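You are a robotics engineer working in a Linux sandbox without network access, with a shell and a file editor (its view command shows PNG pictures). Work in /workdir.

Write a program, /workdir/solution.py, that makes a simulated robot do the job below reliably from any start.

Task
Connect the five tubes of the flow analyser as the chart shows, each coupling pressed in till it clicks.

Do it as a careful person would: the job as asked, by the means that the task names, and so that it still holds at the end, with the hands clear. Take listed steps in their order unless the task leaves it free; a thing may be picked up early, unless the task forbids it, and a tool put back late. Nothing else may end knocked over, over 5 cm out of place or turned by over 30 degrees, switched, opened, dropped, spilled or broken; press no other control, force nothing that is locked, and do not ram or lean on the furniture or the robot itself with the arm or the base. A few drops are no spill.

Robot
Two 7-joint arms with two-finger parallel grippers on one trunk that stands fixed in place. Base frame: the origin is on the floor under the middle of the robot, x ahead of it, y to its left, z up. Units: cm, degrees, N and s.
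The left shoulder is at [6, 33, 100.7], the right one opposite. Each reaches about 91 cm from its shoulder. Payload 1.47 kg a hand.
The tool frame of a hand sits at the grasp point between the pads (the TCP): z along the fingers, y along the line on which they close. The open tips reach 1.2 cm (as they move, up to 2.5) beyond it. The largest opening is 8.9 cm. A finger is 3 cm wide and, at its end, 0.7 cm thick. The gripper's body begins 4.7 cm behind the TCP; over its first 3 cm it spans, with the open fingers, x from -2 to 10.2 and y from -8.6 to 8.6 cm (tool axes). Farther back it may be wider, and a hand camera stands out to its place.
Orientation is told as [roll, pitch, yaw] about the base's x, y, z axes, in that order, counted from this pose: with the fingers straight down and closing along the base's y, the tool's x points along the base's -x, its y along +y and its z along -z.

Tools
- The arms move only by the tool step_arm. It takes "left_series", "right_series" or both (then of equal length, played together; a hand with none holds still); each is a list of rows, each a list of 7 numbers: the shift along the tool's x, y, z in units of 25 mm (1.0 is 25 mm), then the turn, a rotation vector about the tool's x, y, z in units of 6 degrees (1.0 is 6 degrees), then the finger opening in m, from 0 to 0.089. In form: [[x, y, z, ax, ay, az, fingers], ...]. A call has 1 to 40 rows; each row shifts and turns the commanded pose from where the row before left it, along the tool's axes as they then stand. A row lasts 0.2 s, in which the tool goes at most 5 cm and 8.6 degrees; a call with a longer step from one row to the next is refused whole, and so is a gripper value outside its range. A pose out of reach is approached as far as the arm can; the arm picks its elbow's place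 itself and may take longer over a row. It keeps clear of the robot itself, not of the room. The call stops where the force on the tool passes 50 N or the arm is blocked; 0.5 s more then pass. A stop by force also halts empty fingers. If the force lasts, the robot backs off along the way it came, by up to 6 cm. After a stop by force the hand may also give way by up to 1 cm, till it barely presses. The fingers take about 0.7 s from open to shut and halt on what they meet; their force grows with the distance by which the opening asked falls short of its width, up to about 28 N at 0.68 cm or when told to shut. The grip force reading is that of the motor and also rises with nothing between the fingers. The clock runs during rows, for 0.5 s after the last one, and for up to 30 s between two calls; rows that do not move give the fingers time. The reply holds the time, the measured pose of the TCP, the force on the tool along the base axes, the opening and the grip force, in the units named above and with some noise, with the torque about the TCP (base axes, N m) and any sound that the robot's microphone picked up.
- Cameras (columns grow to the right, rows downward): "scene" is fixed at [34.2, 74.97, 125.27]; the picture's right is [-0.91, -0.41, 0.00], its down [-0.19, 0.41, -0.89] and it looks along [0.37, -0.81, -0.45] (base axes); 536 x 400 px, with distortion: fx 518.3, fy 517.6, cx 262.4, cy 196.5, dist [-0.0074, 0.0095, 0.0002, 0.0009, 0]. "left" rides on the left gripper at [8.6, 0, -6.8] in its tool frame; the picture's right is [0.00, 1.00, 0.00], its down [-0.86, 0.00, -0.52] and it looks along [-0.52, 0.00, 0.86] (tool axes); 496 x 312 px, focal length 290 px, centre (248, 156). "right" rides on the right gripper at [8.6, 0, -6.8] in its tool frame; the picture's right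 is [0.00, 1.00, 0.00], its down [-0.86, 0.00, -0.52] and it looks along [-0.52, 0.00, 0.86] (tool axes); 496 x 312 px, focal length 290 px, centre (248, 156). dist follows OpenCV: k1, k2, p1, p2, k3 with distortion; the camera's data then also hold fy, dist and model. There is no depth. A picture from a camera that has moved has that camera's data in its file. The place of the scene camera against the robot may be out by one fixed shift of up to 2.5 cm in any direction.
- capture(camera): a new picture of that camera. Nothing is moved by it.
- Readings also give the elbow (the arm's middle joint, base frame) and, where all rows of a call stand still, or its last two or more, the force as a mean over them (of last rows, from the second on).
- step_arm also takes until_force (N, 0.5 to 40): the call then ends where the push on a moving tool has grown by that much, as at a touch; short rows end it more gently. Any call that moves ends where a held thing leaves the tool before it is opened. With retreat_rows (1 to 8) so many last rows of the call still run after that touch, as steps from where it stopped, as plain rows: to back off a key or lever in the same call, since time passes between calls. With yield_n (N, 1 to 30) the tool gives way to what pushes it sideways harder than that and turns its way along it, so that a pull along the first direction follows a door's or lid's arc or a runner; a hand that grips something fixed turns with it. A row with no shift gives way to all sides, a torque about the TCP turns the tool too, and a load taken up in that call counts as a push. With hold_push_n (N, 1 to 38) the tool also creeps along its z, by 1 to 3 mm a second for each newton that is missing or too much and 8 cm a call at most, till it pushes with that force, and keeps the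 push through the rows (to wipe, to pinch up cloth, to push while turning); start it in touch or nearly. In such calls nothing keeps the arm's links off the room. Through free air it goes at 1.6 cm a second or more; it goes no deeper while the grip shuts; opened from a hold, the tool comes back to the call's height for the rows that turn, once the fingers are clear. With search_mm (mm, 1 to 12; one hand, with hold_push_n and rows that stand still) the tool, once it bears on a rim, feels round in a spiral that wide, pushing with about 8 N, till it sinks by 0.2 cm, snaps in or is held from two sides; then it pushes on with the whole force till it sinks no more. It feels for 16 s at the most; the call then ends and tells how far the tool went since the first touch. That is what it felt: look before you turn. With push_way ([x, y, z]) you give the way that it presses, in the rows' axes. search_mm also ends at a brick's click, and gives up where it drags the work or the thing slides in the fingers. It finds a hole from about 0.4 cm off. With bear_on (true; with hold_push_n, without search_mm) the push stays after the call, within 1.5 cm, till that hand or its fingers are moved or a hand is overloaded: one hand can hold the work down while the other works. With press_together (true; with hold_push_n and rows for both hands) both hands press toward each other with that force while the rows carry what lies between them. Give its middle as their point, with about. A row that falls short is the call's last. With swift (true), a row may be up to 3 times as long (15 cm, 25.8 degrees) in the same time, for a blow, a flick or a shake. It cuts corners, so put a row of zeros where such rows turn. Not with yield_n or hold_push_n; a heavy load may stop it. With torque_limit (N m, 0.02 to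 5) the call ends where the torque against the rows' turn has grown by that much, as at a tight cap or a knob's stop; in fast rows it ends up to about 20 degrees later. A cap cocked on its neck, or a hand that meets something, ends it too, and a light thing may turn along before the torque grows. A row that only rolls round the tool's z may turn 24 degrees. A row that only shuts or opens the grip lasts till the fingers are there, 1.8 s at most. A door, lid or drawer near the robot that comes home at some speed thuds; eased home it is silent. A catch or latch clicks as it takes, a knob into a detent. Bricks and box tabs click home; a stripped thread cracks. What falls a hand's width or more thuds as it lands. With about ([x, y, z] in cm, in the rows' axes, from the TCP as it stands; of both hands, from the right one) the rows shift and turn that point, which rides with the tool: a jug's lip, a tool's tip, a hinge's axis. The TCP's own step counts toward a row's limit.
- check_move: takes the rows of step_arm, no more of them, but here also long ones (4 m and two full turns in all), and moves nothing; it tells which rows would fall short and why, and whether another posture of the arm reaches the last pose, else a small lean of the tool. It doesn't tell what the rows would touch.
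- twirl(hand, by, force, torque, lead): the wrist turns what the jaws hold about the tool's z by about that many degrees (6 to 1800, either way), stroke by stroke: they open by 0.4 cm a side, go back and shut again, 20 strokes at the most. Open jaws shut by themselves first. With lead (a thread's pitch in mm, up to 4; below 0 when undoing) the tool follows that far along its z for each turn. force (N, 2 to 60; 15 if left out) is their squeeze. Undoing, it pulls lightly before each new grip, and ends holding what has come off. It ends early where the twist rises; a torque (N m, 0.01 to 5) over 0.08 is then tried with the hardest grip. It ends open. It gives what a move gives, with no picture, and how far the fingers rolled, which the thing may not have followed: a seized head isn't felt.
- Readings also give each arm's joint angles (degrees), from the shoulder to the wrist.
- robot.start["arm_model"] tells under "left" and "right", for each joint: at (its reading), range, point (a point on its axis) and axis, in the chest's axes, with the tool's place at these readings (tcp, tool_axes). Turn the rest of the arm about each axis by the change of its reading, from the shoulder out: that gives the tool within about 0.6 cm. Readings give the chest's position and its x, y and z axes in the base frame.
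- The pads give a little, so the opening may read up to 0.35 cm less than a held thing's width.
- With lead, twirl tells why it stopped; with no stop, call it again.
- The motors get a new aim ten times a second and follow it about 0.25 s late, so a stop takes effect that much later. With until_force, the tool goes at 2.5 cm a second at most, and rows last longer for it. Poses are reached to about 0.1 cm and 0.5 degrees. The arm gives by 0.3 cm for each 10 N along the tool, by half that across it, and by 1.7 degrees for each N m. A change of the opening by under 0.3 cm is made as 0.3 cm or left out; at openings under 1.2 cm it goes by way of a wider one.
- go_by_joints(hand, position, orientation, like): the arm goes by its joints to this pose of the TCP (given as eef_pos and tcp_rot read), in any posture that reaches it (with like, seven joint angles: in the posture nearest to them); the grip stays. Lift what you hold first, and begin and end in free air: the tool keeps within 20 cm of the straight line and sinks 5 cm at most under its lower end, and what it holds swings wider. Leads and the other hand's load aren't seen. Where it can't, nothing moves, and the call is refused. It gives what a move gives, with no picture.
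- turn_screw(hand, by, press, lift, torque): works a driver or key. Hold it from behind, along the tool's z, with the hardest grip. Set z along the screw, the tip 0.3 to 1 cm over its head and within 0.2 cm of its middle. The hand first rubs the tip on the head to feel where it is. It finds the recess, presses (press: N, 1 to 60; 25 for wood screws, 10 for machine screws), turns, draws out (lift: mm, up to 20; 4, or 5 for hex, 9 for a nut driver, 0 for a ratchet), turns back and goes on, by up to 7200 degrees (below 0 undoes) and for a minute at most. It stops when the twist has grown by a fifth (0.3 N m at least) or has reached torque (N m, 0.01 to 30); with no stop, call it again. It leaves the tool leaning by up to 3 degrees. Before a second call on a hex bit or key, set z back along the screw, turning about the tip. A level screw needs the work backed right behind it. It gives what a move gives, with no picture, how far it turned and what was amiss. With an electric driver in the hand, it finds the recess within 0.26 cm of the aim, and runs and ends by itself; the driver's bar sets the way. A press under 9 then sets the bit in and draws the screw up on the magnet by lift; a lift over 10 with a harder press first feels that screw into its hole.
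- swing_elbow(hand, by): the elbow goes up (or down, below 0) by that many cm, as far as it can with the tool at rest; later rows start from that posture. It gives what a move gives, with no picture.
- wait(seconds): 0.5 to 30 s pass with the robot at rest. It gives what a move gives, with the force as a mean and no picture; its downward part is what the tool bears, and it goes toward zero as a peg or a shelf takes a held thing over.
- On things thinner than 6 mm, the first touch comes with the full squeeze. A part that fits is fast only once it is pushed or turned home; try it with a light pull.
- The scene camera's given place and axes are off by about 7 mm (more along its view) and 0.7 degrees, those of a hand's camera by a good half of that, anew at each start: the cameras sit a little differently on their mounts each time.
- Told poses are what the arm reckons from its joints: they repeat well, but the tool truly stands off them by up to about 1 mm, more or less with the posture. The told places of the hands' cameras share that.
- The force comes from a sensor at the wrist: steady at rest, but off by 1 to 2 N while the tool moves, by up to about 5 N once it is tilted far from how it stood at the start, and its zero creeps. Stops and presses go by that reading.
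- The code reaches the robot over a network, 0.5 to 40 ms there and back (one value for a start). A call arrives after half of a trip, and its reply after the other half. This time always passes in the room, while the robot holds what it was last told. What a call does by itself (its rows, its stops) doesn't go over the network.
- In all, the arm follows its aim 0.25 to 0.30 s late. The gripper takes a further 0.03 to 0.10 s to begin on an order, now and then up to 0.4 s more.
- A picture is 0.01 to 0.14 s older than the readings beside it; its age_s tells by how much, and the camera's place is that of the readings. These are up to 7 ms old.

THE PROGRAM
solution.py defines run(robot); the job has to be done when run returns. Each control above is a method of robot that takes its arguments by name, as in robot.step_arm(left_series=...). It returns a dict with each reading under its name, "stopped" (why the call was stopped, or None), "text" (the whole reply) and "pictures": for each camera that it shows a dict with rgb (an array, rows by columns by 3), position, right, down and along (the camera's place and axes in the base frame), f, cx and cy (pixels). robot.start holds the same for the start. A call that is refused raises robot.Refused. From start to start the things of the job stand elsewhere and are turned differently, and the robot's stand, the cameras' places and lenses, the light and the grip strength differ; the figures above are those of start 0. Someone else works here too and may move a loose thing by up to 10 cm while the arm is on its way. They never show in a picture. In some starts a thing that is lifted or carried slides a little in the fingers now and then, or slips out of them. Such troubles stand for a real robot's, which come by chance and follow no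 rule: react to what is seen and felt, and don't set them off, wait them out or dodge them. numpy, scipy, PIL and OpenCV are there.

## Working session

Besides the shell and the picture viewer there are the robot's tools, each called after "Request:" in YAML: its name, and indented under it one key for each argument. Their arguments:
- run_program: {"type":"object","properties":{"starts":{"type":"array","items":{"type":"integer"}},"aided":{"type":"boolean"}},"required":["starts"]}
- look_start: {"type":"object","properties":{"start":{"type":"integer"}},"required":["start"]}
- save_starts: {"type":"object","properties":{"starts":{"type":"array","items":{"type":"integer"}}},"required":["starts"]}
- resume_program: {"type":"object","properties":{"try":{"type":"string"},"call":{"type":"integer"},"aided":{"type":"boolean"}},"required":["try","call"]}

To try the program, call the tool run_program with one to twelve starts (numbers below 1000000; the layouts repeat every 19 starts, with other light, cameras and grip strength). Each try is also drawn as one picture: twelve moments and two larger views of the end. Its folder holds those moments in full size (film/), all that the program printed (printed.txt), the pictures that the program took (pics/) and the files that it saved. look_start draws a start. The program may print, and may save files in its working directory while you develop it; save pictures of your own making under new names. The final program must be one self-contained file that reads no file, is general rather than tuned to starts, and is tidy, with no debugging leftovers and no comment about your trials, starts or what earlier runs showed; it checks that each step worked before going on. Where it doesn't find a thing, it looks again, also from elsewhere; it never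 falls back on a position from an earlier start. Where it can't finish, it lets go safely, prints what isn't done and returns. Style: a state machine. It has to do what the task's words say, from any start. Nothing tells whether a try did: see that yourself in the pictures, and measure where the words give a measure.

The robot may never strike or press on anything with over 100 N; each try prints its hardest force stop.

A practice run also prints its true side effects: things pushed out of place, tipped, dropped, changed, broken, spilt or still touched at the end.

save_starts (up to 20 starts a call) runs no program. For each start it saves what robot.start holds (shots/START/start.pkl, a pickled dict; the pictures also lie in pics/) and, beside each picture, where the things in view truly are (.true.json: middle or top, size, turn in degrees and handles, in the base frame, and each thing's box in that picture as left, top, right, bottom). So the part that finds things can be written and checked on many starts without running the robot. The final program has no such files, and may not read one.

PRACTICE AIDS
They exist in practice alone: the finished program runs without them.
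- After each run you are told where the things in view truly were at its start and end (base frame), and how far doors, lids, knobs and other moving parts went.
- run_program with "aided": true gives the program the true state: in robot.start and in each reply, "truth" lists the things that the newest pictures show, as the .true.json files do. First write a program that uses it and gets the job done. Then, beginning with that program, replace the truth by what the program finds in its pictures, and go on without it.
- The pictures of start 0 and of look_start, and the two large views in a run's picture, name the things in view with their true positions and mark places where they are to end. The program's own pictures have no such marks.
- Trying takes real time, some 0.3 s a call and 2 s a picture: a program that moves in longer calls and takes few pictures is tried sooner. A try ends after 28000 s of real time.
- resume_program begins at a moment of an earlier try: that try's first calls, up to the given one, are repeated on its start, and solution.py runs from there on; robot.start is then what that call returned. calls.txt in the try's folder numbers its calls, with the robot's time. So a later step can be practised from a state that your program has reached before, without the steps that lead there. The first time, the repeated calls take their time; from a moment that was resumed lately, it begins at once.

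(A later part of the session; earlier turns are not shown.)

```bash
cd /workdir; ls; wc -l src/*; cat src/60_job.py
```

```text
base.py
calls.py
dbg.sh
dev.py
ed.py
fake.py
hs.py
lg.py
lint.py
mk.py
mkcases.py
off.py
old
pic.py
pics
runs
shots
show.py
solution.py
src
start0
t_a.py
t_any.py
t_cal.py
t_cam.py
t_carry.py
t_col.py
t_cov.py
t_cross.py
t_elbow.py
t_f.py
t_find.py
t_fit.py
t_g.py
t_gap.py
t_gj.py
t_hand.py
t_hand2.py
t_hang.py
t_loop.py
t_mov.py
t_null.py
t_o.py
t_off.py
t_or2.py
t_ori.py
t_pinch.py
t_reach.py
t_take.py
t_tr.py
t_why.py
tools.py
v
x_survey.py
    62 src/00_head.py
   100 src/10_math.py
   188 src/20_arm.py
   256 src/30_rig.py
   126 src/40_view.py
   167 src/45_analyser.py
   217 src/50_tubes.py
   286 src/55_couplings.py
   747 src/60_job.py
  2149 total


# ---------------------------------------------------------------- the job

class Job:
    """The state machine. Each state is a method that does one step, checks it, and gives the next state."""

    # Eyes and targets on the analyser's left side, measured from the middle of its ports.
    SURVEY = [((2, 10, 39), (5, 18, -5)), ((14, 20, 34), (9, 22, -5)),
              ((8, 36, 34), (7, 25, -5)), ((-7, 27, 35), (1, 23, -5))]
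    FRONT_SURVEY = [((-11, 20, 31), (-8, 18, -5)), ((-7, 6, 32), (-8, 10, -5))]
    CLOSE_LOOK = (2, 4, 27), (0, 3, 0)
    CHART_LOOK = (5, 5, 33), (26, 3, 1)
    STAND_OFF, HOVER, CLEAR_HEIGHT, TETHER, SWEEP = 13.0, 4.0, 12.0, 21.0, 1.1
    WIDE_GAPE, NARROW_GAPE = 4.2, 2.3
    GUARD, HARD_TAKE, MOST_SETBACKS = 7.0, 15.0, 16

    def __init__(self, robot):
        self.rig = Rig(robot)
        self.random = self.rig.random
        self.analyser = self.chart = self.hold = self.load = None
        self.seated, self.tubes, self.tried_points = {}, {}, []
        self.views, self.grips, self.rounds = [], [], 0
        self.coupling = self.far_end = self.rider = None
        self.strand, self.tried_grips = np.zeros((0, 3)), []
        self.spare_end, self.look_further = False, True
        self.setbacks = 0

    def run(self):
        state = self.find_analyser
        while state:
            try:
                state = state()
            except Setback as setback:
                print(f"Setback: {setback}.")
                self.setbacks += 1
                state = self.recover

    # ---- what is known

    def port(self, number):
        return self.analyser.to_base(PORTS[number])

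    def open_ports(self, colour):
        return [number for number in self.chart[colour] if number not in self.seated]

    def port_of(self, colour, hand):
        """The number of that port of this colour which is on the hand's side."""
        return max(self.chart[colour], key=lambda number: SIDE[hand] * PORTS[number, 1])

    def seated_middle(self, number):
        return self.port(number) + (TIP_OFFSET - SEATED_DEPTH) * UP

    def note_seated(self, number, colour):
        self.seated[number] = colour
        self.rig.room.put(f"port {number}", (-0.7, -0.7, -BODY_HALF), (0.7, 0.7, BODY_HALF), self.seated_middle(number))

    def note_open(self, number):
        del self.seated[number], self.rig.room.boxes[f"port {number}"]

    def note_loose_things(self):
        """Tells the rig of the plugged tubes' loops and of the tube that a hand has."""
        balls = [np.zeros((0, 4))]
        balls += [np.insert(tube.points[::4], 3, 0.5, axis=1) for c, tube in self.tubes.items() if not self.open_ports(c)]
        self.rig.loops = np.vstack(balls)
        if self.hold:
            tool = self.rig.pose(self.hold.hand)
            plugged = [self.seated_middle(n) for n in self.chart[self.hold.colour] if n in self.seated]
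            for end in self.hold.ends:
                known = [self.coupling[0]] if self.coupling and end is self.hold.ends[0] else plugged
                bottom, radius = (known[0], 2.5) if known else (self.hold.hanging(tool, end), 4.0)
                balls.append(string_of_balls(self.hold.joint(tool, end), bottom, radius))
        self.rig.loose = np.vstack(balls)

    def look(self, hand, eye, target, scatter=3.0):
        """A view by this hand from a place on its own side of the analyser, or None."""
        eye, target = self.analyser.to_base(np.array([eye, target]) * [1, SIDE[hand], 1])
        self.rig.shut(hand)
        view = self.rig.look_from(hand, eye, target, scatter)
        if view is None:
            self.rig.park(OTHER[hand])
            view = self.rig.look_from(hand, eye, target, 2 * scatter)
        return view

    # ---- states: looking

    def find_analyser(self):
        rig = self.rig
        rig.room.put("table", (45, -100, 0), (200, 100, 88))
        rig.fingers("left", 0)
        for y in (10, 0, 20, -8, 28):
            view = rig.look_from("left", np.array([63.0, y, 119]), np.array([67.0, y - 10, 78]))
            self.analyser = view and find_analyser(view)
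            if self.analyser:
                self.analyser.furnish(rig.room)
                put_chart(rig.room, self.analyser.to_base((23, 0, 7.5)), self.analyser.turn)
                self.views = [view]
                return self.calibrate
        print("Not done: the analyser can't be found, so no tube is connected.")
        return None

    def calibrate(self):
        for hand in HANDS[::-1]:
            self.views += filter(None, [self.look(hand, *self.CLOSE_LOOK), self.look(hand, *self.SURVEY[0])])
        self.analyser.calibrate(self.views)
        self.analyser.furnish(self.rig.room)
        return self.read_chart

    def read_chart(self):
        readings = []
        for attempt in range(8):
            view = self.look(HANDS[attempt % 2], *self.CHART_LOOK, scatter=2.0 + attempt)
            readings += filter(None, [view and read_chart(view)])
            if len(readings) > 1 and readings[-1][0] == readings[-2][0]:
                self.chart, middle, turn = readings[-1]
                put_chart(self.rig.room, middle, turn)
                return self.survey
        print("Not done: the chart can't be read, so no tube is connected.")
        return None

    def survey(self):
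        """Looks over the whole table: traces the tubes, and sees whether the plugged couplings are still in."""
        places = self.SURVEY + self.FRONT_SURVEY * self.look_further
        views = [view for hand in HANDS for place in places if (view := self.look(hand, *place))]
        self.look_further = False
        if self.views:
            self.analyser.calibrate(self.views + views)
            self.analyser.furnish(self.rig.room)
            self.views = []
        for number, colour in list(self.seated.items()):
            if not shows_coupling(views, colour, self.port(number) + 2.2 * UP):
                self.note_open(number)
        if len(self.seated) == len(PORTS):
            return self.finish
        low, high = self.analyser.middle + [(-22, -52, TABLE_LEVEL + 0.1), (34, 52, 13)]
        self.tubes = {colour: Tube(views, colour, self.rig.room, low, high) for colour in COLOURS}
        self.note_loose_things()
        return self.unplug if any(len(self.open_ports(colour)) == 1 for colour in COLOURS) else self.pinch

    # ---- states: picking a tube up

    def burden(self, tube):
        """A cost for doing this tube now: high if others are in its way, low if it is in theirs."""
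        cost = 0.0
        for other in self.tubes.values():
            if other is not tube and self.open_ports(other.colour):
                cost += min(12, np.interp(tube.rises_over(other), [-0.3, 0.3], [8, 1]).sum())
                cost += 12 * any(other.distance(self.port(number)) < 1.6 for number in self.chart[tube.colour])
        u, v, _ = self.analyser.to_local(tube.course).T
        return cost - 6 * min(1, np.mean((u > -3) & (np.abs(v) < 21)) * 4) - 8 * (tube.colour == self.rider)

    def pinch_options(self, tube):
        """The pinches on this tube that an arm can make: cost, hand, posture at the stand-off, pinch."""
        rig = self.rig
        clutter = np.vstack([other.balls() for other in self.tubes.values() if other is not tube])
        found = [pinch for spot in tube.spots() for pinch in pinches(spot, clutter, rig.room, rig.arms.values())]
        for pinch in found:
            pinch.cost += 3 * sum(norm(pinch.spot.point - point) < 1.5 for point in self.tried_points)
        found = sorted(found, key=lambda pinch: pinch.cost)[:500]
        if not found:
            return []
        poses = tuple(np.array(part) for part in zip(*(pinch.pose for pinch in found)))
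        costs, options = np.array([pinch.cost for pinch in found]), []
        for hand in HANDS:
            arm = rig.arms[hand]
            q, index = arm.postures(*poses)
            if not len(q):
                continue
            back, made = arm.follow(q, backed(pick(poses, index), self.STAND_OFF), 2)
            gap = np.minimum(rig.link_gap(hand, q), rig.room_gaps(hand, back[:, -1], self.NARROW_GAPE).min(axis=1))
            cost = costs[index] + 4 * np.maximum(arm.strain(q), arm.strain(back[:, -1])) + np.maximum(0, 4 - gap)
            best = [i for i in np.argsort(cost) if made[i] and gap[i] > 2 and Arm.plain(back[i, -1])][:4]
            options += [(cost[i], hand, back[i, -1], found[index[i]]) for i in best]
        return options

    def pinch(self):
        """Takes the next tube between the finger tips of one hand."""
        rig, options = self.rig, []
        tubes = [(self.burden(tube), tube) for colour, tube in self.tubes.items() if self.open_ports(colour) and len(tube.course)]
        for burden, tube in sorted(tubes, key=lambda pair: pair[0]):
            if not options or burden + 1 < min(option[0] for option in options):
                options += [(burden + cost, *rest) for cost, *rest in self.pinch_options(tube)]
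        for _, hand, posture, pinch in sorted(options, key=lambda option: option[0])[:6]:
            rig.park(OTHER[hand])
            rig.fingers(hand, pinch.spot.opening)
            if rig.travel(hand, posture):
                break
        else:
            raise Setback("no loose tube is seen where a hand can take it")
        self.tried_points.append(pinch.spot.point)
        try:
            self.close_on(hand, pinch)
        except Setback:
            rig.let_go(hand, pinch.spot.opening)
            raise
        self.hold, self.far_end, self.rider = pinch.hold(hand), pinch.spot.far_end, None
        self.spare_end = len(self.hold.ends) > 1
        return self.lift

    def close_on(self, hand, pinch):
        rig, colour = self.rig, pinch.spot.colour
        if not rig.glide({hand: backed(pinch.pose, 6)}):
            raise Setback(f"the {hand} hand doesn't get over the {colour} tube")
        offset = pinch.offset(rig.look(hand))
        if offset is None:
            raise Setback(f"the {colour} tube is no longer where it was seen")
        pose = pinch.pose[0] + offset, pinch.pose[1]
        if not rig.glide({hand: backed(pose, 1.0)}, step=0.6, until_force=4):
            raise Setback(f"the {hand} hand met something over the {colour} tube")
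        if not rig.glide({hand: backed(pose, -0.35 * pinch.shallow)}, step=0.15, until_force=2.5):
            rig.glide({hand: backed(rig.pose(hand), 0.05)})
        rig.fingers(hand, 0)
        if not 0.15 < rig.width(hand) < pinch.spot.widest:
            raise Setback(f"the {hand} hand closed on nothing, or on more than the {colour} tube")

    def unplug(self):
        """Takes a tube that has only one end plugged by that end, and draws it out to begin anew."""
        rig = self.rig
        number, colour = next((n, c) for n, c in self.seated.items() if self.open_ports(c))
        hand, middle = "left" if PORTS[number, 1] > 0 else "right", self.seated_middle(number)
        rig.park(OTHER[hand])
        views = []
        for _ in range(3):
            views += filter(None, [rig.look_round(hand, middle, 20, views)])
        (_, frame), _ = oriented(views, colour, (middle, frame_from(-UP, X)))
        slants, turns = self.random.uniform(-0.45, 1.0, 120), np.pi * self.random.integers(2, size=120)
        grips = grip_pose(upright(self.port(number), -SEATED_DEPTH, np.full(120, bearing(frame[:, 0]))), slants, turns)
        self.note_open(number)
        q, index = rig.arms[hand].postures(*grips)
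        back, made = rig.arms[hand].follow(q, backed(pick(grips, index), self.STAND_OFF), 2)
        cost = np.where(made & Arm.plain(back[:, -1]), self.seat_cost(hand, q) + np.abs(slants[index] - 0.4), np.inf)
        self.note_seated(number, colour)
        rig.fingers(hand, self.NARROW_GAPE + 0.4)
        choice = next((index[i] for i in np.argsort(cost)[:5] if cost[i] < np.inf and rig.travel(hand, back[i, -1])), None)
        if choice is None:
            raise Setback(f"the {hand} hand has no way to the coupling in port {number + 1}")
        pos, frame = pick(grips, choice)
        rig.glide({hand: backed((pos, frame), 6)}, until_force=self.GUARD)
        if rig.glide({hand: (pos + self.analyser.offset(rig.look(hand)), frame)}, step=0.6, until_force=4):
            rig.fingers(hand, 0)
        if not 1.3 < rig.width(hand) < 1.65:
            rig.let_go(hand, self.NARROW_GAPE + 0.4)
            raise Setback(f"the {hand} hand doesn't get hold of the coupling in port {number + 1}")
        pos, frame = rig.pose(hand)
        self.hold = Load(hand, colour, (pos, frame), (middle, frame @ about(Y, -slants[choice]) @ about(UP, turns[choice]))).hold()
        self.note_open(number)
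        rig.glide({hand: (pos + 2.5 * UP, frame)}, step=0.3, until_force=30)
        self.far_end, self.spare_end = middle, False
        return self.lift

    # ---- states: letting a tube hang

    def holding_poses(self, hold, places, most_tilt=1.0):
        """Poses of the holding hand, rolled and leaning at random, that hold the tube at these places; and their rolls."""
        count, arm, (_, frame) = len(places), self.rig.arms[hold.hand], self.rig.pose(hold.hand)
        tilt = self.random.uniform(0, most_tilt, (count, 1))
        fingers = np.sin(tilt) * heading(bearing(places - arm.shoulder) + self.random.normal(0, 0.5, count)) - np.cos(tilt) * UP
        rolls = arm.roll_sense * (self.random.uniform(arm.low[6], arm.high[6], count) - self.rig.joints(hold.hand)[0, 6])
        frames = tipping(frame[:, 2], fingers) @ frame @ about(UP, rolls)
        return (places - apply(frames, hold.point), frames), rolls

    def exchange_places(self, hold, count):
        """Places, drawn at random, from which the tube may hang between the arms."""
        height = Hold.SAG * hold.longest + self.CLEAR_HEIGHT
        return self.analyser.to_base(self.random.uniform((-9, -22, height - 6), (8, 22, height + 10), (count, 3)))

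    def exposure(self, hold, tools, first=None):
        """A cost for holding the tube at these poses: low if its ends hang over the analyser, clear of the plugged tubes
        and near the port of the free hand, and don't leave the hand upward. first is where the first end hangs, if known.
        """
        places = [hold.hanging(tools, end) for end in hold.ends]
        u, v, w = np.moveaxis(self.analyser.to_local(np.array(places if first is None else [first, *places[1:]])), -1, 0)
< truncated lines 339-551 >
...= [(postures[i], slants[i], turns[i]) for i in np.argsort(cost)[:5] if cost[i] < np.inf]
        if stay < 4 + 2.5 * self.rounds and self.rounds < 7:
            return self.take
        move, goal, roll, coupling = self.presentation(seatings) if self.rounds < 6 else (np.inf,) * 4
        if self.spare_end and (min(stay, move) > self.HARD_TAKE or self.rounds > 3):
            return self.change_ends
        if stay < move + 2 and self.rounds < 7:
            return self.take
        if move == np.inf:
            raise Setback(f"the {hold.colour} coupling can't be brought where it can be taken")
        self.make_way(goal, roll)
        self.move_hold(goal, roll)
        self.coupling = coupling
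        return self.inspect

    def make_way(self, goal, roll):
        """Parks the free hand if it is near the way that the holding hand or its tube will go."""
        rig, hold = self.rig, self.hold
        way, _ = rig.arms[hold.hand].follow(rig.joints(hold.hand), goal, 10, roll)
        other, tube = rig.balls(OTHER[hold.hand]), hold.strands(rig.arms[hold.hand].forward(way[0]))
        gaps = gap_between(rig.balls(hold.hand, way[0]), other), gap_between((tube, np.full(tube.shape[1], 3.0)), other)
        if np.min(gaps) < 4:
            rig.park(OTHER[hold.hand])
        if rig.glides(hold.hand, pick(goal, None), roll, count=10)[1][0] == np.inf:
            raise Setback(f"the {hold.hand} hand has no room to turn the {hold.colour} tube")

    def take(self):
        """The free hand takes the hanging coupling by its top end."""
        rig, hold, hand = self.rig, self.hold, OTHER[self.hold.hand]
        self.note_loose_things()
        rig.fingers(hand, self.WIDE_GAPE)
        grip = next((grip for posture, *grip in self.grips if rig.travel(hand, posture)), None)
        if grip is None:
            self.rounds += 1
            return self.inspect
        self.tried_grips.append(grip)
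        planned = self.coupling
        if not rig.glide({hand: backed(grip_pose(planned, *grip), self.STAND_OFF)}):
            return self.try_again
        for distance, manner in ((5.0, {"step": 1.6}), (0.0, {"step": 1.0, "until_force": 5})):
            self.views.append(rig.look(hand))
            coupling, shares = fit_body(self.views, hold.colour, self.coupling, [0.7, 0.7, 0.7, 0.2, 0.2], slack=6.0)
            self.coupling, _ = oriented(self.views, hold.colour, coupling)
            if shares[-1] < 0.45 or norm(turn_between(planned[1], self.coupling[1])) > 0.6:
                return self.try_again
            if not rig.glide({hand: backed(grip_pose(self.coupling, *grip), distance)}, **manner):
                return self.try_again
        rig.fingers(hand, 0)
        load = Load(hand, hold.colour, rig.pose(hand), self.coupling)
        if not 1.3 < rig.width(hand) < 1.65 or load.measure(rig.look(hand), self.random, np.inf) > 0.5:
            return self.try_again
        self.load, self.coupling, self.rounds = load, None, 0
        return self.carry if hold.load else self.hand_over

    def try_again(self):
        """Draws back from a coupling that wasn't taken well, to look at it afresh."""
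        self.rig.let_go(OTHER[self.hold.hand], self.WIDE_GAPE)
        self.check_hold()
        self.coupling = None
        self.rounds += 1
        return self.inspect

    def escort(self, way, anchor, tether):
        """A move of the holding hand that keeps it near the anchor while the other arm goes this way: cost, goal, roll."""
        rig, hold, count = self.rig, self.hold, 900
        rise = self.random.uniform(-0.1, 1.3, (count, 1))
        ways = np.cos(rise) * heading(self.random.uniform(-np.pi, np.pi, count)) + np.sin(rise) * UP
        places = anchor + ways * tether * self.random.uniform(0.7, 1.0, (count, 1))
        poses, rolls = self.holding_poses(hold, places)
        mine, cost = rig.glides(hold.hand, poses, rolls, len(way), alone=False)
        others = [rig.balls(self.load.hand, q[None], self.NARROW_GAPE) for q in way]
        apart = np.min([gap_between(rig.balls(hold.hand, q), other) for q, other in zip(mine.swapaxes(0, 1), others)], axis=0)
        tube = np.linspace(anchor, places, 12, axis=1)[:, 3:]
        cost += 1.5 * np.maximum(0, 5 - apart) + np.maximum(0, 2 - gap_between((tube, np.zeros(9)), others[-1]))
        cost += 0.6 * np.abs(rolls) + 0.3 * np.maximum(0, -8 - self.analyser.to_local(places)[:, 0])
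        cost[apart < 1.2] = np.inf
        return cost.min(), pick(poses, cost.argmin()), rolls[cost.argmin()]

    def move_both(self, goals, rolls):
        """Moves the loaded hand and the one that has the tube's other end, slowly. Tells whether nothing held them back."""
        arrived = self.rig.glide(goals, rolls, until_force=self.GUARD + 2)
        self.check_load()
        return arrived

    def check_load(self):
        if self.rig.width(self.load.hand) < 1.2:
            raise Setback(f"the {self.load.colour} coupling slipped out of the {self.load.hand} hand")

    def hand_over(self):
        """The pinching hand lets go, so that the tube hangs from the coupling that was taken; a low one is raised first."""
        rig, old, new = self.rig, self.hold, self.load.hold()
        tether = norm(old.place(rig.pose(old.hand)) - new.place(rig.pose(new.hand))) - 4.5
        if tether > 8 and (plan := self.dangling(new, alone=False)):
            way, goal, roll = plan
            cost, aside, twist = self.escort(way, new.place(goal), tether)
            if cost < np.inf:
                self.move_both({new.hand: goal, old.hand: aside}, {new.hand: roll, old.hand: twist})
        self.hold, self.load, self.spare_end = new, None, False
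        rig.let_go(old.hand, 2.5)
        self.note_loose_things()
        rig.park(old.hand)
        return self.dangle

    # ---- states: plugging

    def approaches(self, start, ways):
        """Straight moves from the postures start that bring the load over its port, with its spigot heading these ways.

        Gives their goals, their rolls, the postures on the way and down into the port, and their costs.
        """
        rig, load, hand = self.rig, self.load, self.load.hand
        port = self.port(self.port_of(load.colour, hand))
        above, seats = (load.tool(upright(port, height, ways)) for height in (self.HOVER, -SEATED_DEPTH))
        rolls = rig.arms[hand].rolls_to(start, above[1])
        way, cost = rig.glides(hand, above, rolls, count=10, alone=not self.hold, start=start)
        down, made = rig.arms[hand].follow(way[:, -1], seats, 1)
        cost += self.seat_cost(hand, down[:, 0]) + self.spigot_cost(ways) + 0.3 * np.abs(rolls)
        return above, rolls, np.concatenate([way, down], axis=1), np.where(made, cost, np.inf)

    def carry(self):
        """Brings the coupling upright over its port, while the other hand, if it has the other end, keeps near."""
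        rig, hand = self.rig, self.load.hand
        above, twists, way, cost = self.approaches(rig.joints(hand, 48), np.linspace(-np.pi, np.pi, 48, endpoint=False))
        plans = []
        for i in np.argsort(cost)[:7:3] if self.hold else [cost.argmin()]:
            goals, rolls, total = {hand: pick(above, i)}, {hand: twists[i]}, cost[i]
            if self.hold and total < np.inf:
                extra, *move = self.escort(way[i], self.seated_middle(self.port_of(self.load.colour, hand)), self.TETHER)
                (goals[self.hold.hand], rolls[self.hold.hand]), total = move, total + extra
            plans.append((total, goals, rolls))
        total, goals, rolls = min(plans, key=lambda plan: plan[0])
        if total == np.inf:
            return self.ease
        arrived = self.move_both(goals, rolls) if self.hold else rig.glide(goals, rolls, step=1.6, turn=0.1, eased=True)
        self.check_load()
        return self.plug if arrived else self.ease

    def ease(self):
        """Brings the hands that have the tube to easier postures near by, from which there is a way to the port."""
        rig, own, count = self.rig, self.load.hold(), 1000
        self.rounds += 1
        if self.rounds > 3:
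            raise Setback(f"the {own.hand} hand has no way to port {self.port_of(own.colour, own.hand) + 1}")
        for hold, other in [(self.hold, own), (own, self.hold)] if self.hold else [(own, None)]:
            hand, place = hold.hand, hold.place(rig.pose(hold.hand))
            anchor = other.place(rig.pose(other.hand)) if other else self.port(self.port_of(own.colour, OTHER[hand]))
            places = place + self.random.normal(0, 5, (count, 3))
            poses, rolls = self.holding_poses(hold, places, 0.9)
            way, cost = rig.glides(hand, poses, rolls, count=10)
            excess = norm(places - anchor) - self.TETHER
            cost += 0.3 * np.abs(way[:, -1, 4:7:2]).sum(axis=1) + 0.3 * np.abs(rolls) + 0.3 * np.maximum(0, excess)
            cost[excess > max(0, norm(place - anchor) - self.TETHER - 1)] = np.inf
            if hold is own:
                cost += np.minimum(20, self.approaches(way[:, -1], self.random.uniform(-np.pi, np.pi, count))[3])
            if cost.min() < np.inf:
                self.move_both({hand: pick(poses, cost.argmin())}, {hand: rolls[cost.argmin()]})
        return self.carry

    def touch_down(self, place, way, depth):
        """Lowers the load's pin at this place till it touches, or is this deep. Tells whether it came near freely."""
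        rig, load = self.rig, self.load
        near, low = (pick(load.tool(upright(place, height, way)), 0) for height in (0.9, -depth))
        free = rig.glide({load.hand: near}, step=0.6, until_force=5)
        if free:
            rig.glide({load.hand: low}, step=0.25, until_force=3)
        return free

    def clear_port(self, port, way, loops):
        """Runs the pin round the port, just over the panel, to push aside any tube that lies there."""
        rig, hand = self.rig, self.load.hand
        start = max(self.random.uniform(-np.pi, np.pi, 6),
                    key=lambda angle: min([1.5] + [loop.distance(port + self.SWEEP * heading(angle)) for loop in loops]))
        circle = self.SWEEP * heading(start + np.linspace(0, 2.7 * np.pi, 24))
        if self.touch_down(port + circle[0], way, 0.4):
            pos, frame = rig.pose(hand)
            rig.play({hand: [(pos, frame)] + [(pos + 0.08 * UP + point - circle[0], frame) for point in circle]}, until_force=5)

    def plug(self):
        """Sets the pin on the port, feels it in, and presses till it clicks."""
        rig, load, hand = self.rig, self.load, self.load.hand
        number = self.port_of(load.colour, hand)
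        loops = [tube for colour, tube in self.tubes.items() if not self.open_ports(colour)]
        for attempt in range(5):
            view = rig.look(hand)
            load.measure(view, self.random, 0.1 if attempt else 0.3)
            port = self.port(number) + self.analyser.offset(view)
            way = bearing(load.coupling(view.tool)[1][None, :, 0])
            if attempt or any(loop.distance(port) < 1.15 for loop in loops):
                self.clear_port(port, way, loops)
            if self.touch_down(port, way, SEATED_DEPTH):
                clicked = rig.heard("snap")
                rig.still_rows(hand, 6, hold_push_n=37, push_way=(-UP @ rig.pose(hand)[1]).tolist(), search_mm=6 + attempt)
                if clicked or rig.heard("snap"):
                    self.note_seated(number, load.colour)
                    return self.leave
            self.check_load()
            pos, frame = rig.pose(hand)
            rig.glide({hand: (pos + 3 * UP, frame)}, step=0.3, until_force=20)
        raise Setback(f"the {load.colour} coupling doesn't click into port {number + 1}")

    def leave(self):
        """Lets the plugged coupling go; and makes room for the other hand, if that has one still."""
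        rig, hand = self.rig, self.load.hand
        self.load = None
        rig.fingers(hand, self.NARROW_GAPE)
        rig.glide({hand: backed(rig.pose(hand), 3)}, step=0.8, until_force=5)
        rig.let_go(hand, self.NARROW_GAPE, 12)
        if not self.hold:
            return self.survey
        self.check_hold()
        self.note_loose_things()
        rig.park(hand)
        self.load, self.hold, self.rounds = self.hold.load, None, 0
        return self.carry

    # ---- states: ending, well or badly

    def convey(self, hold, place):
        """Moves the holding hand near this place by the analyser, feeling its way. Tells whether it got there."""
        rig, hand, count = self.rig, hold.hand, 600
        shifts = self.random.normal(0, 1, (count, 3)) * self.random.uniform(0, 9, (count, 1))
        poses, rolls = self.holding_poses(hold, self.analyser.to_base(place + shifts))
        cost = rig.glides(hand, poses, rolls)[1] + 0.6 * norm(shifts) + 0.7 * np.abs(rolls)
        cost += 2 * (len(hold.ends) > 1) * apply(poses[1], min(hold.ends, key=lambda end: end[1])[0])[:, 0]
        best = cost.argmin()
        return cost[best] < np.inf and rig.glide({hand: pick(poses, best)}, {hand: rolls[best]}, until_force=self.GUARD)

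    def lay_down(self, hold):
        """Lays the tube on the hand's own side of the table, from front to back; or lowers it where it is held back.

        Its short end trails, so that another tube that hangs on it comes to lie on top.
        """
        lane, height = 36 * SIDE[hold.hand], self.analyser.to_local(hold.place(self.rig.pose(hold.hand)))[2]
        length = Hold.SAG * hold.longest
        places = (1, lane, max(height, length) + 4), (1, lane, length - 4), (19, lane, -2.5)
        if len(self.open_ports(hold.colour)) < 2 or not all(self.convey(hold, place) for place in places):
            u, v, _ = self.analyser.to_local(hold.place(self.rig.pose(hold.hand)))
            self.convey(hold, (max(u, 3), v, -2.5))

    def recover(self):
        """Puts down whatever is held, and takes stock afresh."""
        rig, holds = self.rig, [hold for hold in (self.load and self.load.hold(), self.hold) if hold]
        self.load = self.hold = self.coupling = None
        self.views, self.look_further = [], True
        last = next((hold for hold in holds[::-1] if rig.width(hold.hand) > 0.12), None)
        for hold in sorted(holds, key=lambda hold: hold is last):
            if hold is last:
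                self.lay_down(hold)
            rig.empty(hold.hand)
        if self.setbacks > self.MOST_SETBACKS + 2:
            return None
        return self.finish if self.setbacks > self.MOST_SETBACKS else self.survey if self.chart else self.find_analyser

    def finish(self):
        undone = [c for c in COLOURS if not self.chart or self.open_ports(c)]
        print(f"Not done: tubes not fully connected: {', '.join(undone)}." if undone else "All five tubes are connected.")
        for hand in HANDS:
            self.rig.park(hand)
        return None


def run(robot):
    Job(robot).run()
```

```bash
cd /workdir; sed -n 255,475p src/60_job.py
```

```text
        count, arm, (_, frame) = len(places), self.rig.arms[hold.hand], self.rig.pose(hold.hand)
        tilt = self.random.uniform(0, most_tilt, (count, 1))
        fingers = np.sin(tilt) * heading(bearing(places - arm.shoulder) + self.random.normal(0, 0.5, count)) - np.cos(tilt) * UP
        rolls = arm.roll_sense * (self.random.uniform(arm.low[6], arm.high[6], count) - self.rig.joints(hold.hand)[0, 6])
        frames = tipping(frame[:, 2], fingers) @ frame @ about(UP, rolls)
        return (places - apply(frames, hold.point), frames), rolls

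    def exchange_places(self, hold, count):
        """Places, drawn at random, from which the tube may hang between the arms."""
        height = Hold.SAG * hold.longest + self.CLEAR_HEIGHT
        return self.analyser.to_base(self.random.uniform((-9, -22, height - 6), (8, 22, height + 10), (count, 3)))

    def exposure(self, hold, tools, first=None):
        """A cost for holding the tube at these poses: low if its ends hang over the analyser, clear of the plugged tubes
        and near the port of the free hand, and don't leave the hand upward. first is where the first end hangs, if known.
        """
        places = [hold.hanging(tools, end) for end in hold.ends]
        u, v, w = np.moveaxis(self.analyser.to_local(np.array(places if first is None else [first, *places[1:]])), -1, 0)
        aim = 0.6 * PORTS[self.port_of(hold.colour, OTHER[hold.hand]), 1]
        cost = 0.1 * np.abs(u) + 0.4 * np.maximum(0, np.abs(u) - 4) + 0.5 * np.maximum(0, self.CLEAR_HEIGHT - w)
        way, length = hold.ends[0]
        toppling = np.interp(apply(tools[1], way)[..., 2], [-0.2, 0.4, 0.9], [0, 0.7, 4]) * np.interp(length, [8, 16], [0, 1])
        return cost.sum(axis=0) + 0.06 * np.abs(v[0] - aim) + toppling

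    def check_hold(self):
        if self.rig.width(self.hold.hand) < (1.2 if self.hold.load else 0.12):
            raise Setback(f"the {self.hold.colour} tube slipped out of the {self.hold.hand} hand")

    def move_hold(self, goal, roll, hanging=True):
        """Moves the holding hand: smoothly if the tube hangs free, and else slowly, feeling for whatever holds it back."""
        hand, manner = self.hold.hand, {"step": 2.6, "eased": True} if hanging else {"until_force": self.GUARD}
        arrived = self.rig.glide({hand: goal}, {hand: roll}, **manner)
        self.check_hold()
        if not arrived:
            raise Setback(f"the {self.hold.colour} tube, or the arm that holds it, was held back")

    def lift(self):
        """Peels the tube off what it lies on."""
        rig, hold = self.rig, self.hold
        self.move_hold(backed(rig.pose(hold.hand), 4), 0.0, hanging=False)
        peak = 0.5 * (hold.place(rig.pose(hold.hand)) + self.far_end)
        peak[2] = self.analyser.middle[2] + Hold.SAG * hold.longest + self.CLEAR_HEIGHT
        shifts = self.random.normal(0, 1, (600, 3)) * self.random.uniform(0, 12, (600, 1)) * [1, 1, 0.5]
        poses, rolls = self.holding_poses(hold, peak + shifts)
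        _, cost = rig.glides(hold.hand, poses, rolls, count=10)
        cost += 0.3 * norm(shifts) + 0.6 * np.maximum(0, -shifts[:, 2]) + np.abs(rolls)
        cost += 0.6 * np.maximum(0, -3 - self.analyser.to_local(peak + shifts)[:, 0])
        if cost.min() == np.inf:
            raise Setback(f"the {hold.hand} hand can't lift the {hold.colour} tube")
        self.move_hold(pick(poses, cost.argmin()), rolls[cost.argmin()], hanging=False)
        return self.dangle

    def dangling(self, hold, alone=True):
        """A move that lets the tube hang well between the arms: its postures, its goal and its roll. None if there is none."""
        poses, rolls = self.holding_poses(hold, self.exchange_places(hold, 4000), 1.15)
        rough = self.exposure(hold, poses) + 0.3 * np.abs(rolls) + 2 * poses[1][:, 2, 2]
        best = np.argsort(rough + self.rig.arms[hold.hand].awkwardness(*poses))[:500]
        way, cost = self.rig.glides(hold.hand, pick(poses, best), rolls[best], count=10, alone=alone)
        cost += rough[best] + 0.4 * np.abs(way[:, -1, 6])
        choice = best[cost.argmin()]
        return (way[cost.argmin()], pick(poses, choice), rolls[choice]) if cost.min() < np.inf else None

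    def dangle(self):
        """Brings the tube, hanging, to where both hands can work on it."""
        plan = self.dangling(self.hold)
        if plan is None:
            raise Setback(f"the {self.hold.hand} hand can't bring the {self.hold.colour} tube over the analyser")
        self.move_hold(*plan[1:])
        self.coupling, self.rounds, self.tried_grips = None, 0, []
        return self.inspect

    # ---- states: taking a hanging coupling

    def inspect(self):
        """Both hands look at the hanging coupling that is to be taken next."""
        rig, hold, hand = self.rig, self.hold, OTHER[self.hold.hand]
        self.note_loose_things()
        rig.shut(hand)
        tool, fresh = rig.pose(hold.hand), self.coupling is None
        guess = target = hold.hanging(tool, hold.ends[0]) if fresh else self.coupling[0]
        leeway = 8 + 0.45 * hold.ends[0][1]
        span = np.minimum(leeway, [13, 13, 22])
        self.views, found = [], None
        for attempt, rise in enumerate((0, 7, -7, 12, 0, 0)):
            self.views += filter(None, [rig.look_round(hand, target, 27 if fresh and not found else 21, self.views)])
            if attempt == 0:
                continue
            if attempt == 1:
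                self.views.insert(0, rig.look(hold.hand))
            if attempt == 3:
                del self.views[1:2]  # The coupling may still have been swinging in the first view.
            seen = find_couplings(self.views, hold.colour, guess - span, guess + span)
            seen = [f for f in seen if norm(f[0][0] - hold.place(tool)) > 3.3 and norm(f[0][0] - guess) < leeway]
            found = min(seen, key=lambda f: norm(f[0][0] - guess) - 6 * f[2], default=None)
            coupling, sureness, support = found or ((guess + rise * UP, None), 0, 0)
            target = coupling[0]
            if support > (2.4 if attempt < 5 else 1.9) and (attempt > 3 or sureness > 1) and attempt > fresh:
                self.coupling = coupling
                return self.trace if fresh else self.present
        self.check_hold()
        if self.spare_end:
            return self.change_ends
        raise Setback(f"no {hold.colour} coupling is seen hanging from the {hold.hand} hand")

    def trace(self):
        """Traces the tube where it leaves the hanging coupling, and makes sure that no other tube has come along."""
        rig, hold, (middle, frame) = self.rig, self.hold, self.coupling
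        tool = rig.pose(hold.hand)
        hold.ends.sort(key=lambda end: norm(hold.hanging(tool, end) - middle))
        low, high = hold.place(tool) + [(-15, -15, 0), (15, 15, 8)]
        low[2] = self.analyser.middle[2] + 6
        for colour in (colour for colour in COLOURS if colour != hold.colour and self.open_ports(colour)):
            points = Tube(self.views, colour, rig.room, low, high).points
            if np.sum(norm(points[:, None] - self.tubes[colour].course).min(axis=1, initial=np.inf) > 2) >= 8:
                self.rider = colour
                raise Setback(f"the {colour} tube hangs on the {hold.colour} one")
        strand = (Tube(self.views, hold.colour, rig.room, low, high).points - middle) @ frame
        self.strand = strand[(norm(strand) > 2.6) & (norm(strand) < 10) & (norm(strand - (hold.place(tool) - middle) @ frame) > 2)]
        return self.present

    def change_ends(self):
        """Turns to the other end of a pinched tube."""
        self.hold.ends.reverse()
        self.coupling, self.rounds, self.tried_grips, self.spare_end = None, 0, [], False
        return self.inspect

    def seat_cost(self, hand, q):
        """A cost for each posture in which the hand seats a coupling and leaves it; infinite without room for that."""
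        rig, arm = self.rig, self.rig.arms[hand]
        back, made = arm.follow(q, backed(arm.forward(q)[:2], 6), 2)
        gap, back_gap = (rig.room_gaps(hand, posture, self.NARROW_GAPE).min(axis=1) for posture in (q, back[:, -1]))
        link_gap = np.minimum(rig.link_gap(hand, q), rig.link_gap(hand, back[:, -1]))
        cost = 4 * arm.strain(q) + 4 * np.maximum(0, 0.5 - gap) + np.maximum(0, 4 - link_gap)
        cost += np.interp(q[:, 5], [-0.3, 0.35], [2, 0])
        return np.where(made & (gap > 0.1) & (back_gap > 1) & (link_gap > 1.8), cost, np.inf)

    @staticmethod
    def spigot_cost(ways):
        """A cost for seating a coupling with its spigot heading these ways: high if the tube leaves along the row."""
        return 1.5 * np.sin(ways) ** 2 + 1.2 * (1 - np.cos(ways))

    def grip_cost(self, slants, turns):
        """A cost for each grip on the hanging coupling: high if its tube gets into the fingers, or if one like it has failed."""
        pos, frame = grip_pose((np.zeros(3), np.eye(3)), slants, turns)
        gaps = finger_gap(np.einsum("gpi,gij->gpj", self.strand - pos[:, None], frame), self.WIDE_GAPE)
        cost = np.interp(np.sort(np.insert(gaps, [0, 0], 9, axis=1))[:, 1], [-0.5, 0.2, 1.2], [10, 3, 0])
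        return cost + sum(3 * np.exp(-8 * (slants - slant) ** 2) * (np.cos(turns - turn) > 0) for slant, turn in self.tried_grips)

    def seatings(self):
        """The grips with which the free hand can serve its port: slants, turns, ways of the spigot, and costs."""
        hand, count = OTHER[self.hold.hand], 24
        number = self.port_of(self.hold.colour, hand)
        slants, ways = np.meshgrid(np.linspace(-0.45, 1.05, 16), np.arange(count) * 2 * np.pi / count, indexing="ij")
        seats = grip_pose(upright(self.port(number), -SEATED_DEPTH, ways.ravel()), slants.ravel(), 0.0)
        q, index = self.rig.arms[hand].postures(*seats)
        cost = np.full(ways.size, np.inf)
        if len(q):
            np.minimum.at(cost, index, self.seat_cost(hand, q))
        cost = cost.reshape(ways.shape) + (slants - 0.45) ** 2
        turns, slants = np.repeat([0, np.pi], len(cost)), np.tile(slants[:, 0], 2)
        cost = np.vstack([cost, np.roll(cost, count // 2, axis=1)]) + self.spigot_cost(ways[0])
        cost += self.grip_cost(slants, turns)[:, None]
        fit = np.flatnonzero(cost.min(axis=1) < cost.min() + 6)
        if not len(fit):
            raise Setback(f"the {hand} hand has no room at port {number + 1}")
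        return np.column_stack([slants, turns, ways[0, cost.argmin(axis=1)], cost.min(axis=1)])[fit]

    def takes(self, couplings, holder, seatings):
        """For each hanging coupling, posture of the holding arm and seating, ways for the free hand to take it.

        Gives their costs, and for each the index of its coupling, the posture that it begins in, the slant and the turn.
        """
        rig, hold, hand = self.rig, self.hold, OTHER[self.hold.hand]
        arm, (slants, turns, ways, cost) = rig.arms[hand], seatings.T
        skews = np.clip(self.random.normal(0, 0.12, len(turns)), -0.25, 0.25)
        grips = grip_pose(couplings, slants, turns + skews)
        q, index = arm.postures(*grips)
        if not len(q):
            return np.array([np.inf]), [0], q, slants, turns
        cost = (cost + 2 * np.abs(skews) + 0.4 * arm.awkwardness(*grips))[index]
        slants, turns, ways, couplings = slants[index], (turns + skews)[index], ways[index], pick(couplings, index)
        back, out = arm.follow(q, backed(pick(grips, index), self.STAND_OFF), 2)
        way = np.concatenate([q[:, None], back, arm.plainer(back[:, -1])[:, None]], axis=1)
        cost += 4 * arm.strain(way).max(axis=1) + np.abs(way[:, -1] - way[:, -2]).max(axis=1)

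        tools = pick(rig.arms[hold.hand].forward(holder), index)
        spigots = couplings[0] + 2.5 * couplings[1][:, :, 0]
        tube = np.concatenate([np.linspace(spigots, hold.joint(tools, hold.ends[0]), 10, axis=1), hold.strands(tools)[:, 10:]], axis=1)
        centres, radii = rig.balls(hold.hand, holder)
        room, apart, untouched = np.min([[rig.room.gaps(*balls).min(axis=1), gap_between(balls, (centres[index], radii)),
                                          np.minimum(gap_between(balls, (tube, np.zeros(tube.shape[1]))), rig.loops_gap(balls))]
                                         for k in range(4) for balls in [rig.balls(hand, way[:, k], self.WIDE_GAPE)]], axis=0)
        cost += np.maximum(0, 4 - room) + np.maximum(0, 4 - apart) + 2 * np.maximum(0, 1.5 - untouched)
        if hold.load:
            hover = grip_pose(upright(self.port(self.port_of(hold.colour, hand)), self.HOVER, ways), slants, turns)
            forth, over = arm.follow(q, hover, 6, arm.rolls_to(q, hover[1]))
            cost += np.where(over, 0.4 * np.abs(forth[:, -1] - q).max(axis=1), 4)
        cost[~(out & Arm.plain(way[:, -1]) & (room > 1.6) & (apart > 1.6))] = np.inf
        return cost, index, way[:, -1], slants, turns

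    def presentation(self, seatings):
        """The best move of the holding hand that lets the other take the coupling: cost, goal, roll, coupling's pose."""
        rig, hold, hand, count = self.rig, self.hold, OTHER[self.hold.hand], 20000
        tool, seatings, length = rig.pose(hold.hand), self.random.choice(seatings, count), hold.ends[0][1]
        poses, rolls = self.holding_poses(hold, self.exchange_places(hold, count), np.interp(length, [8, 16], [1.4, 1.15]))
        hung = hold.swung(self.coupling, tool, poses)
        costs = self.exposure(hold, poses, hung[0]) + 0.2 * np.abs(rolls) + 0.04 * norm(poses[0] - tool[0])
        doubt = 0.4 * norm(turn_between(self.coupling[1], hung[1])) + 1.5 * norm(poses[1][:, 2] - tool[1][2])
        costs += np.interp(length, [8, 16], [0.3, 1]) * doubt
        grips = grip_pose(hung, seatings[:, 0], seatings[:, 1])
        rough = costs + seatings[:, 3] + rig.arms[hold.hand].awkwardness(*poses) + rig.arms[hand].awkwardness(*backed(grips, 6))
        rough += np.interp(norm(backed(poses, 20)[0] - backed(grips, 20)[0]), [15, 27], [12, 0])
        fit = np.argsort(rough)[:600]
        way, cost = rig.glides(hold.hand, pick(poses, fit), rolls[fit], count=10, alone=False)
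        best = np.argsort(cost + rough[fit])[:300]
        fit, way, cost = fit[best], way[best], cost[best] + costs[fit[best]]
        taking, index, *_ = self.takes(pick(hung, fit), way[:, -1], seatings[fit])
        total = taking + cost[index]
        choice = fit[index[total.argmin()]]
        return total.min(), pick(poses, choice), rolls[choice], pick(hung, choice)
```

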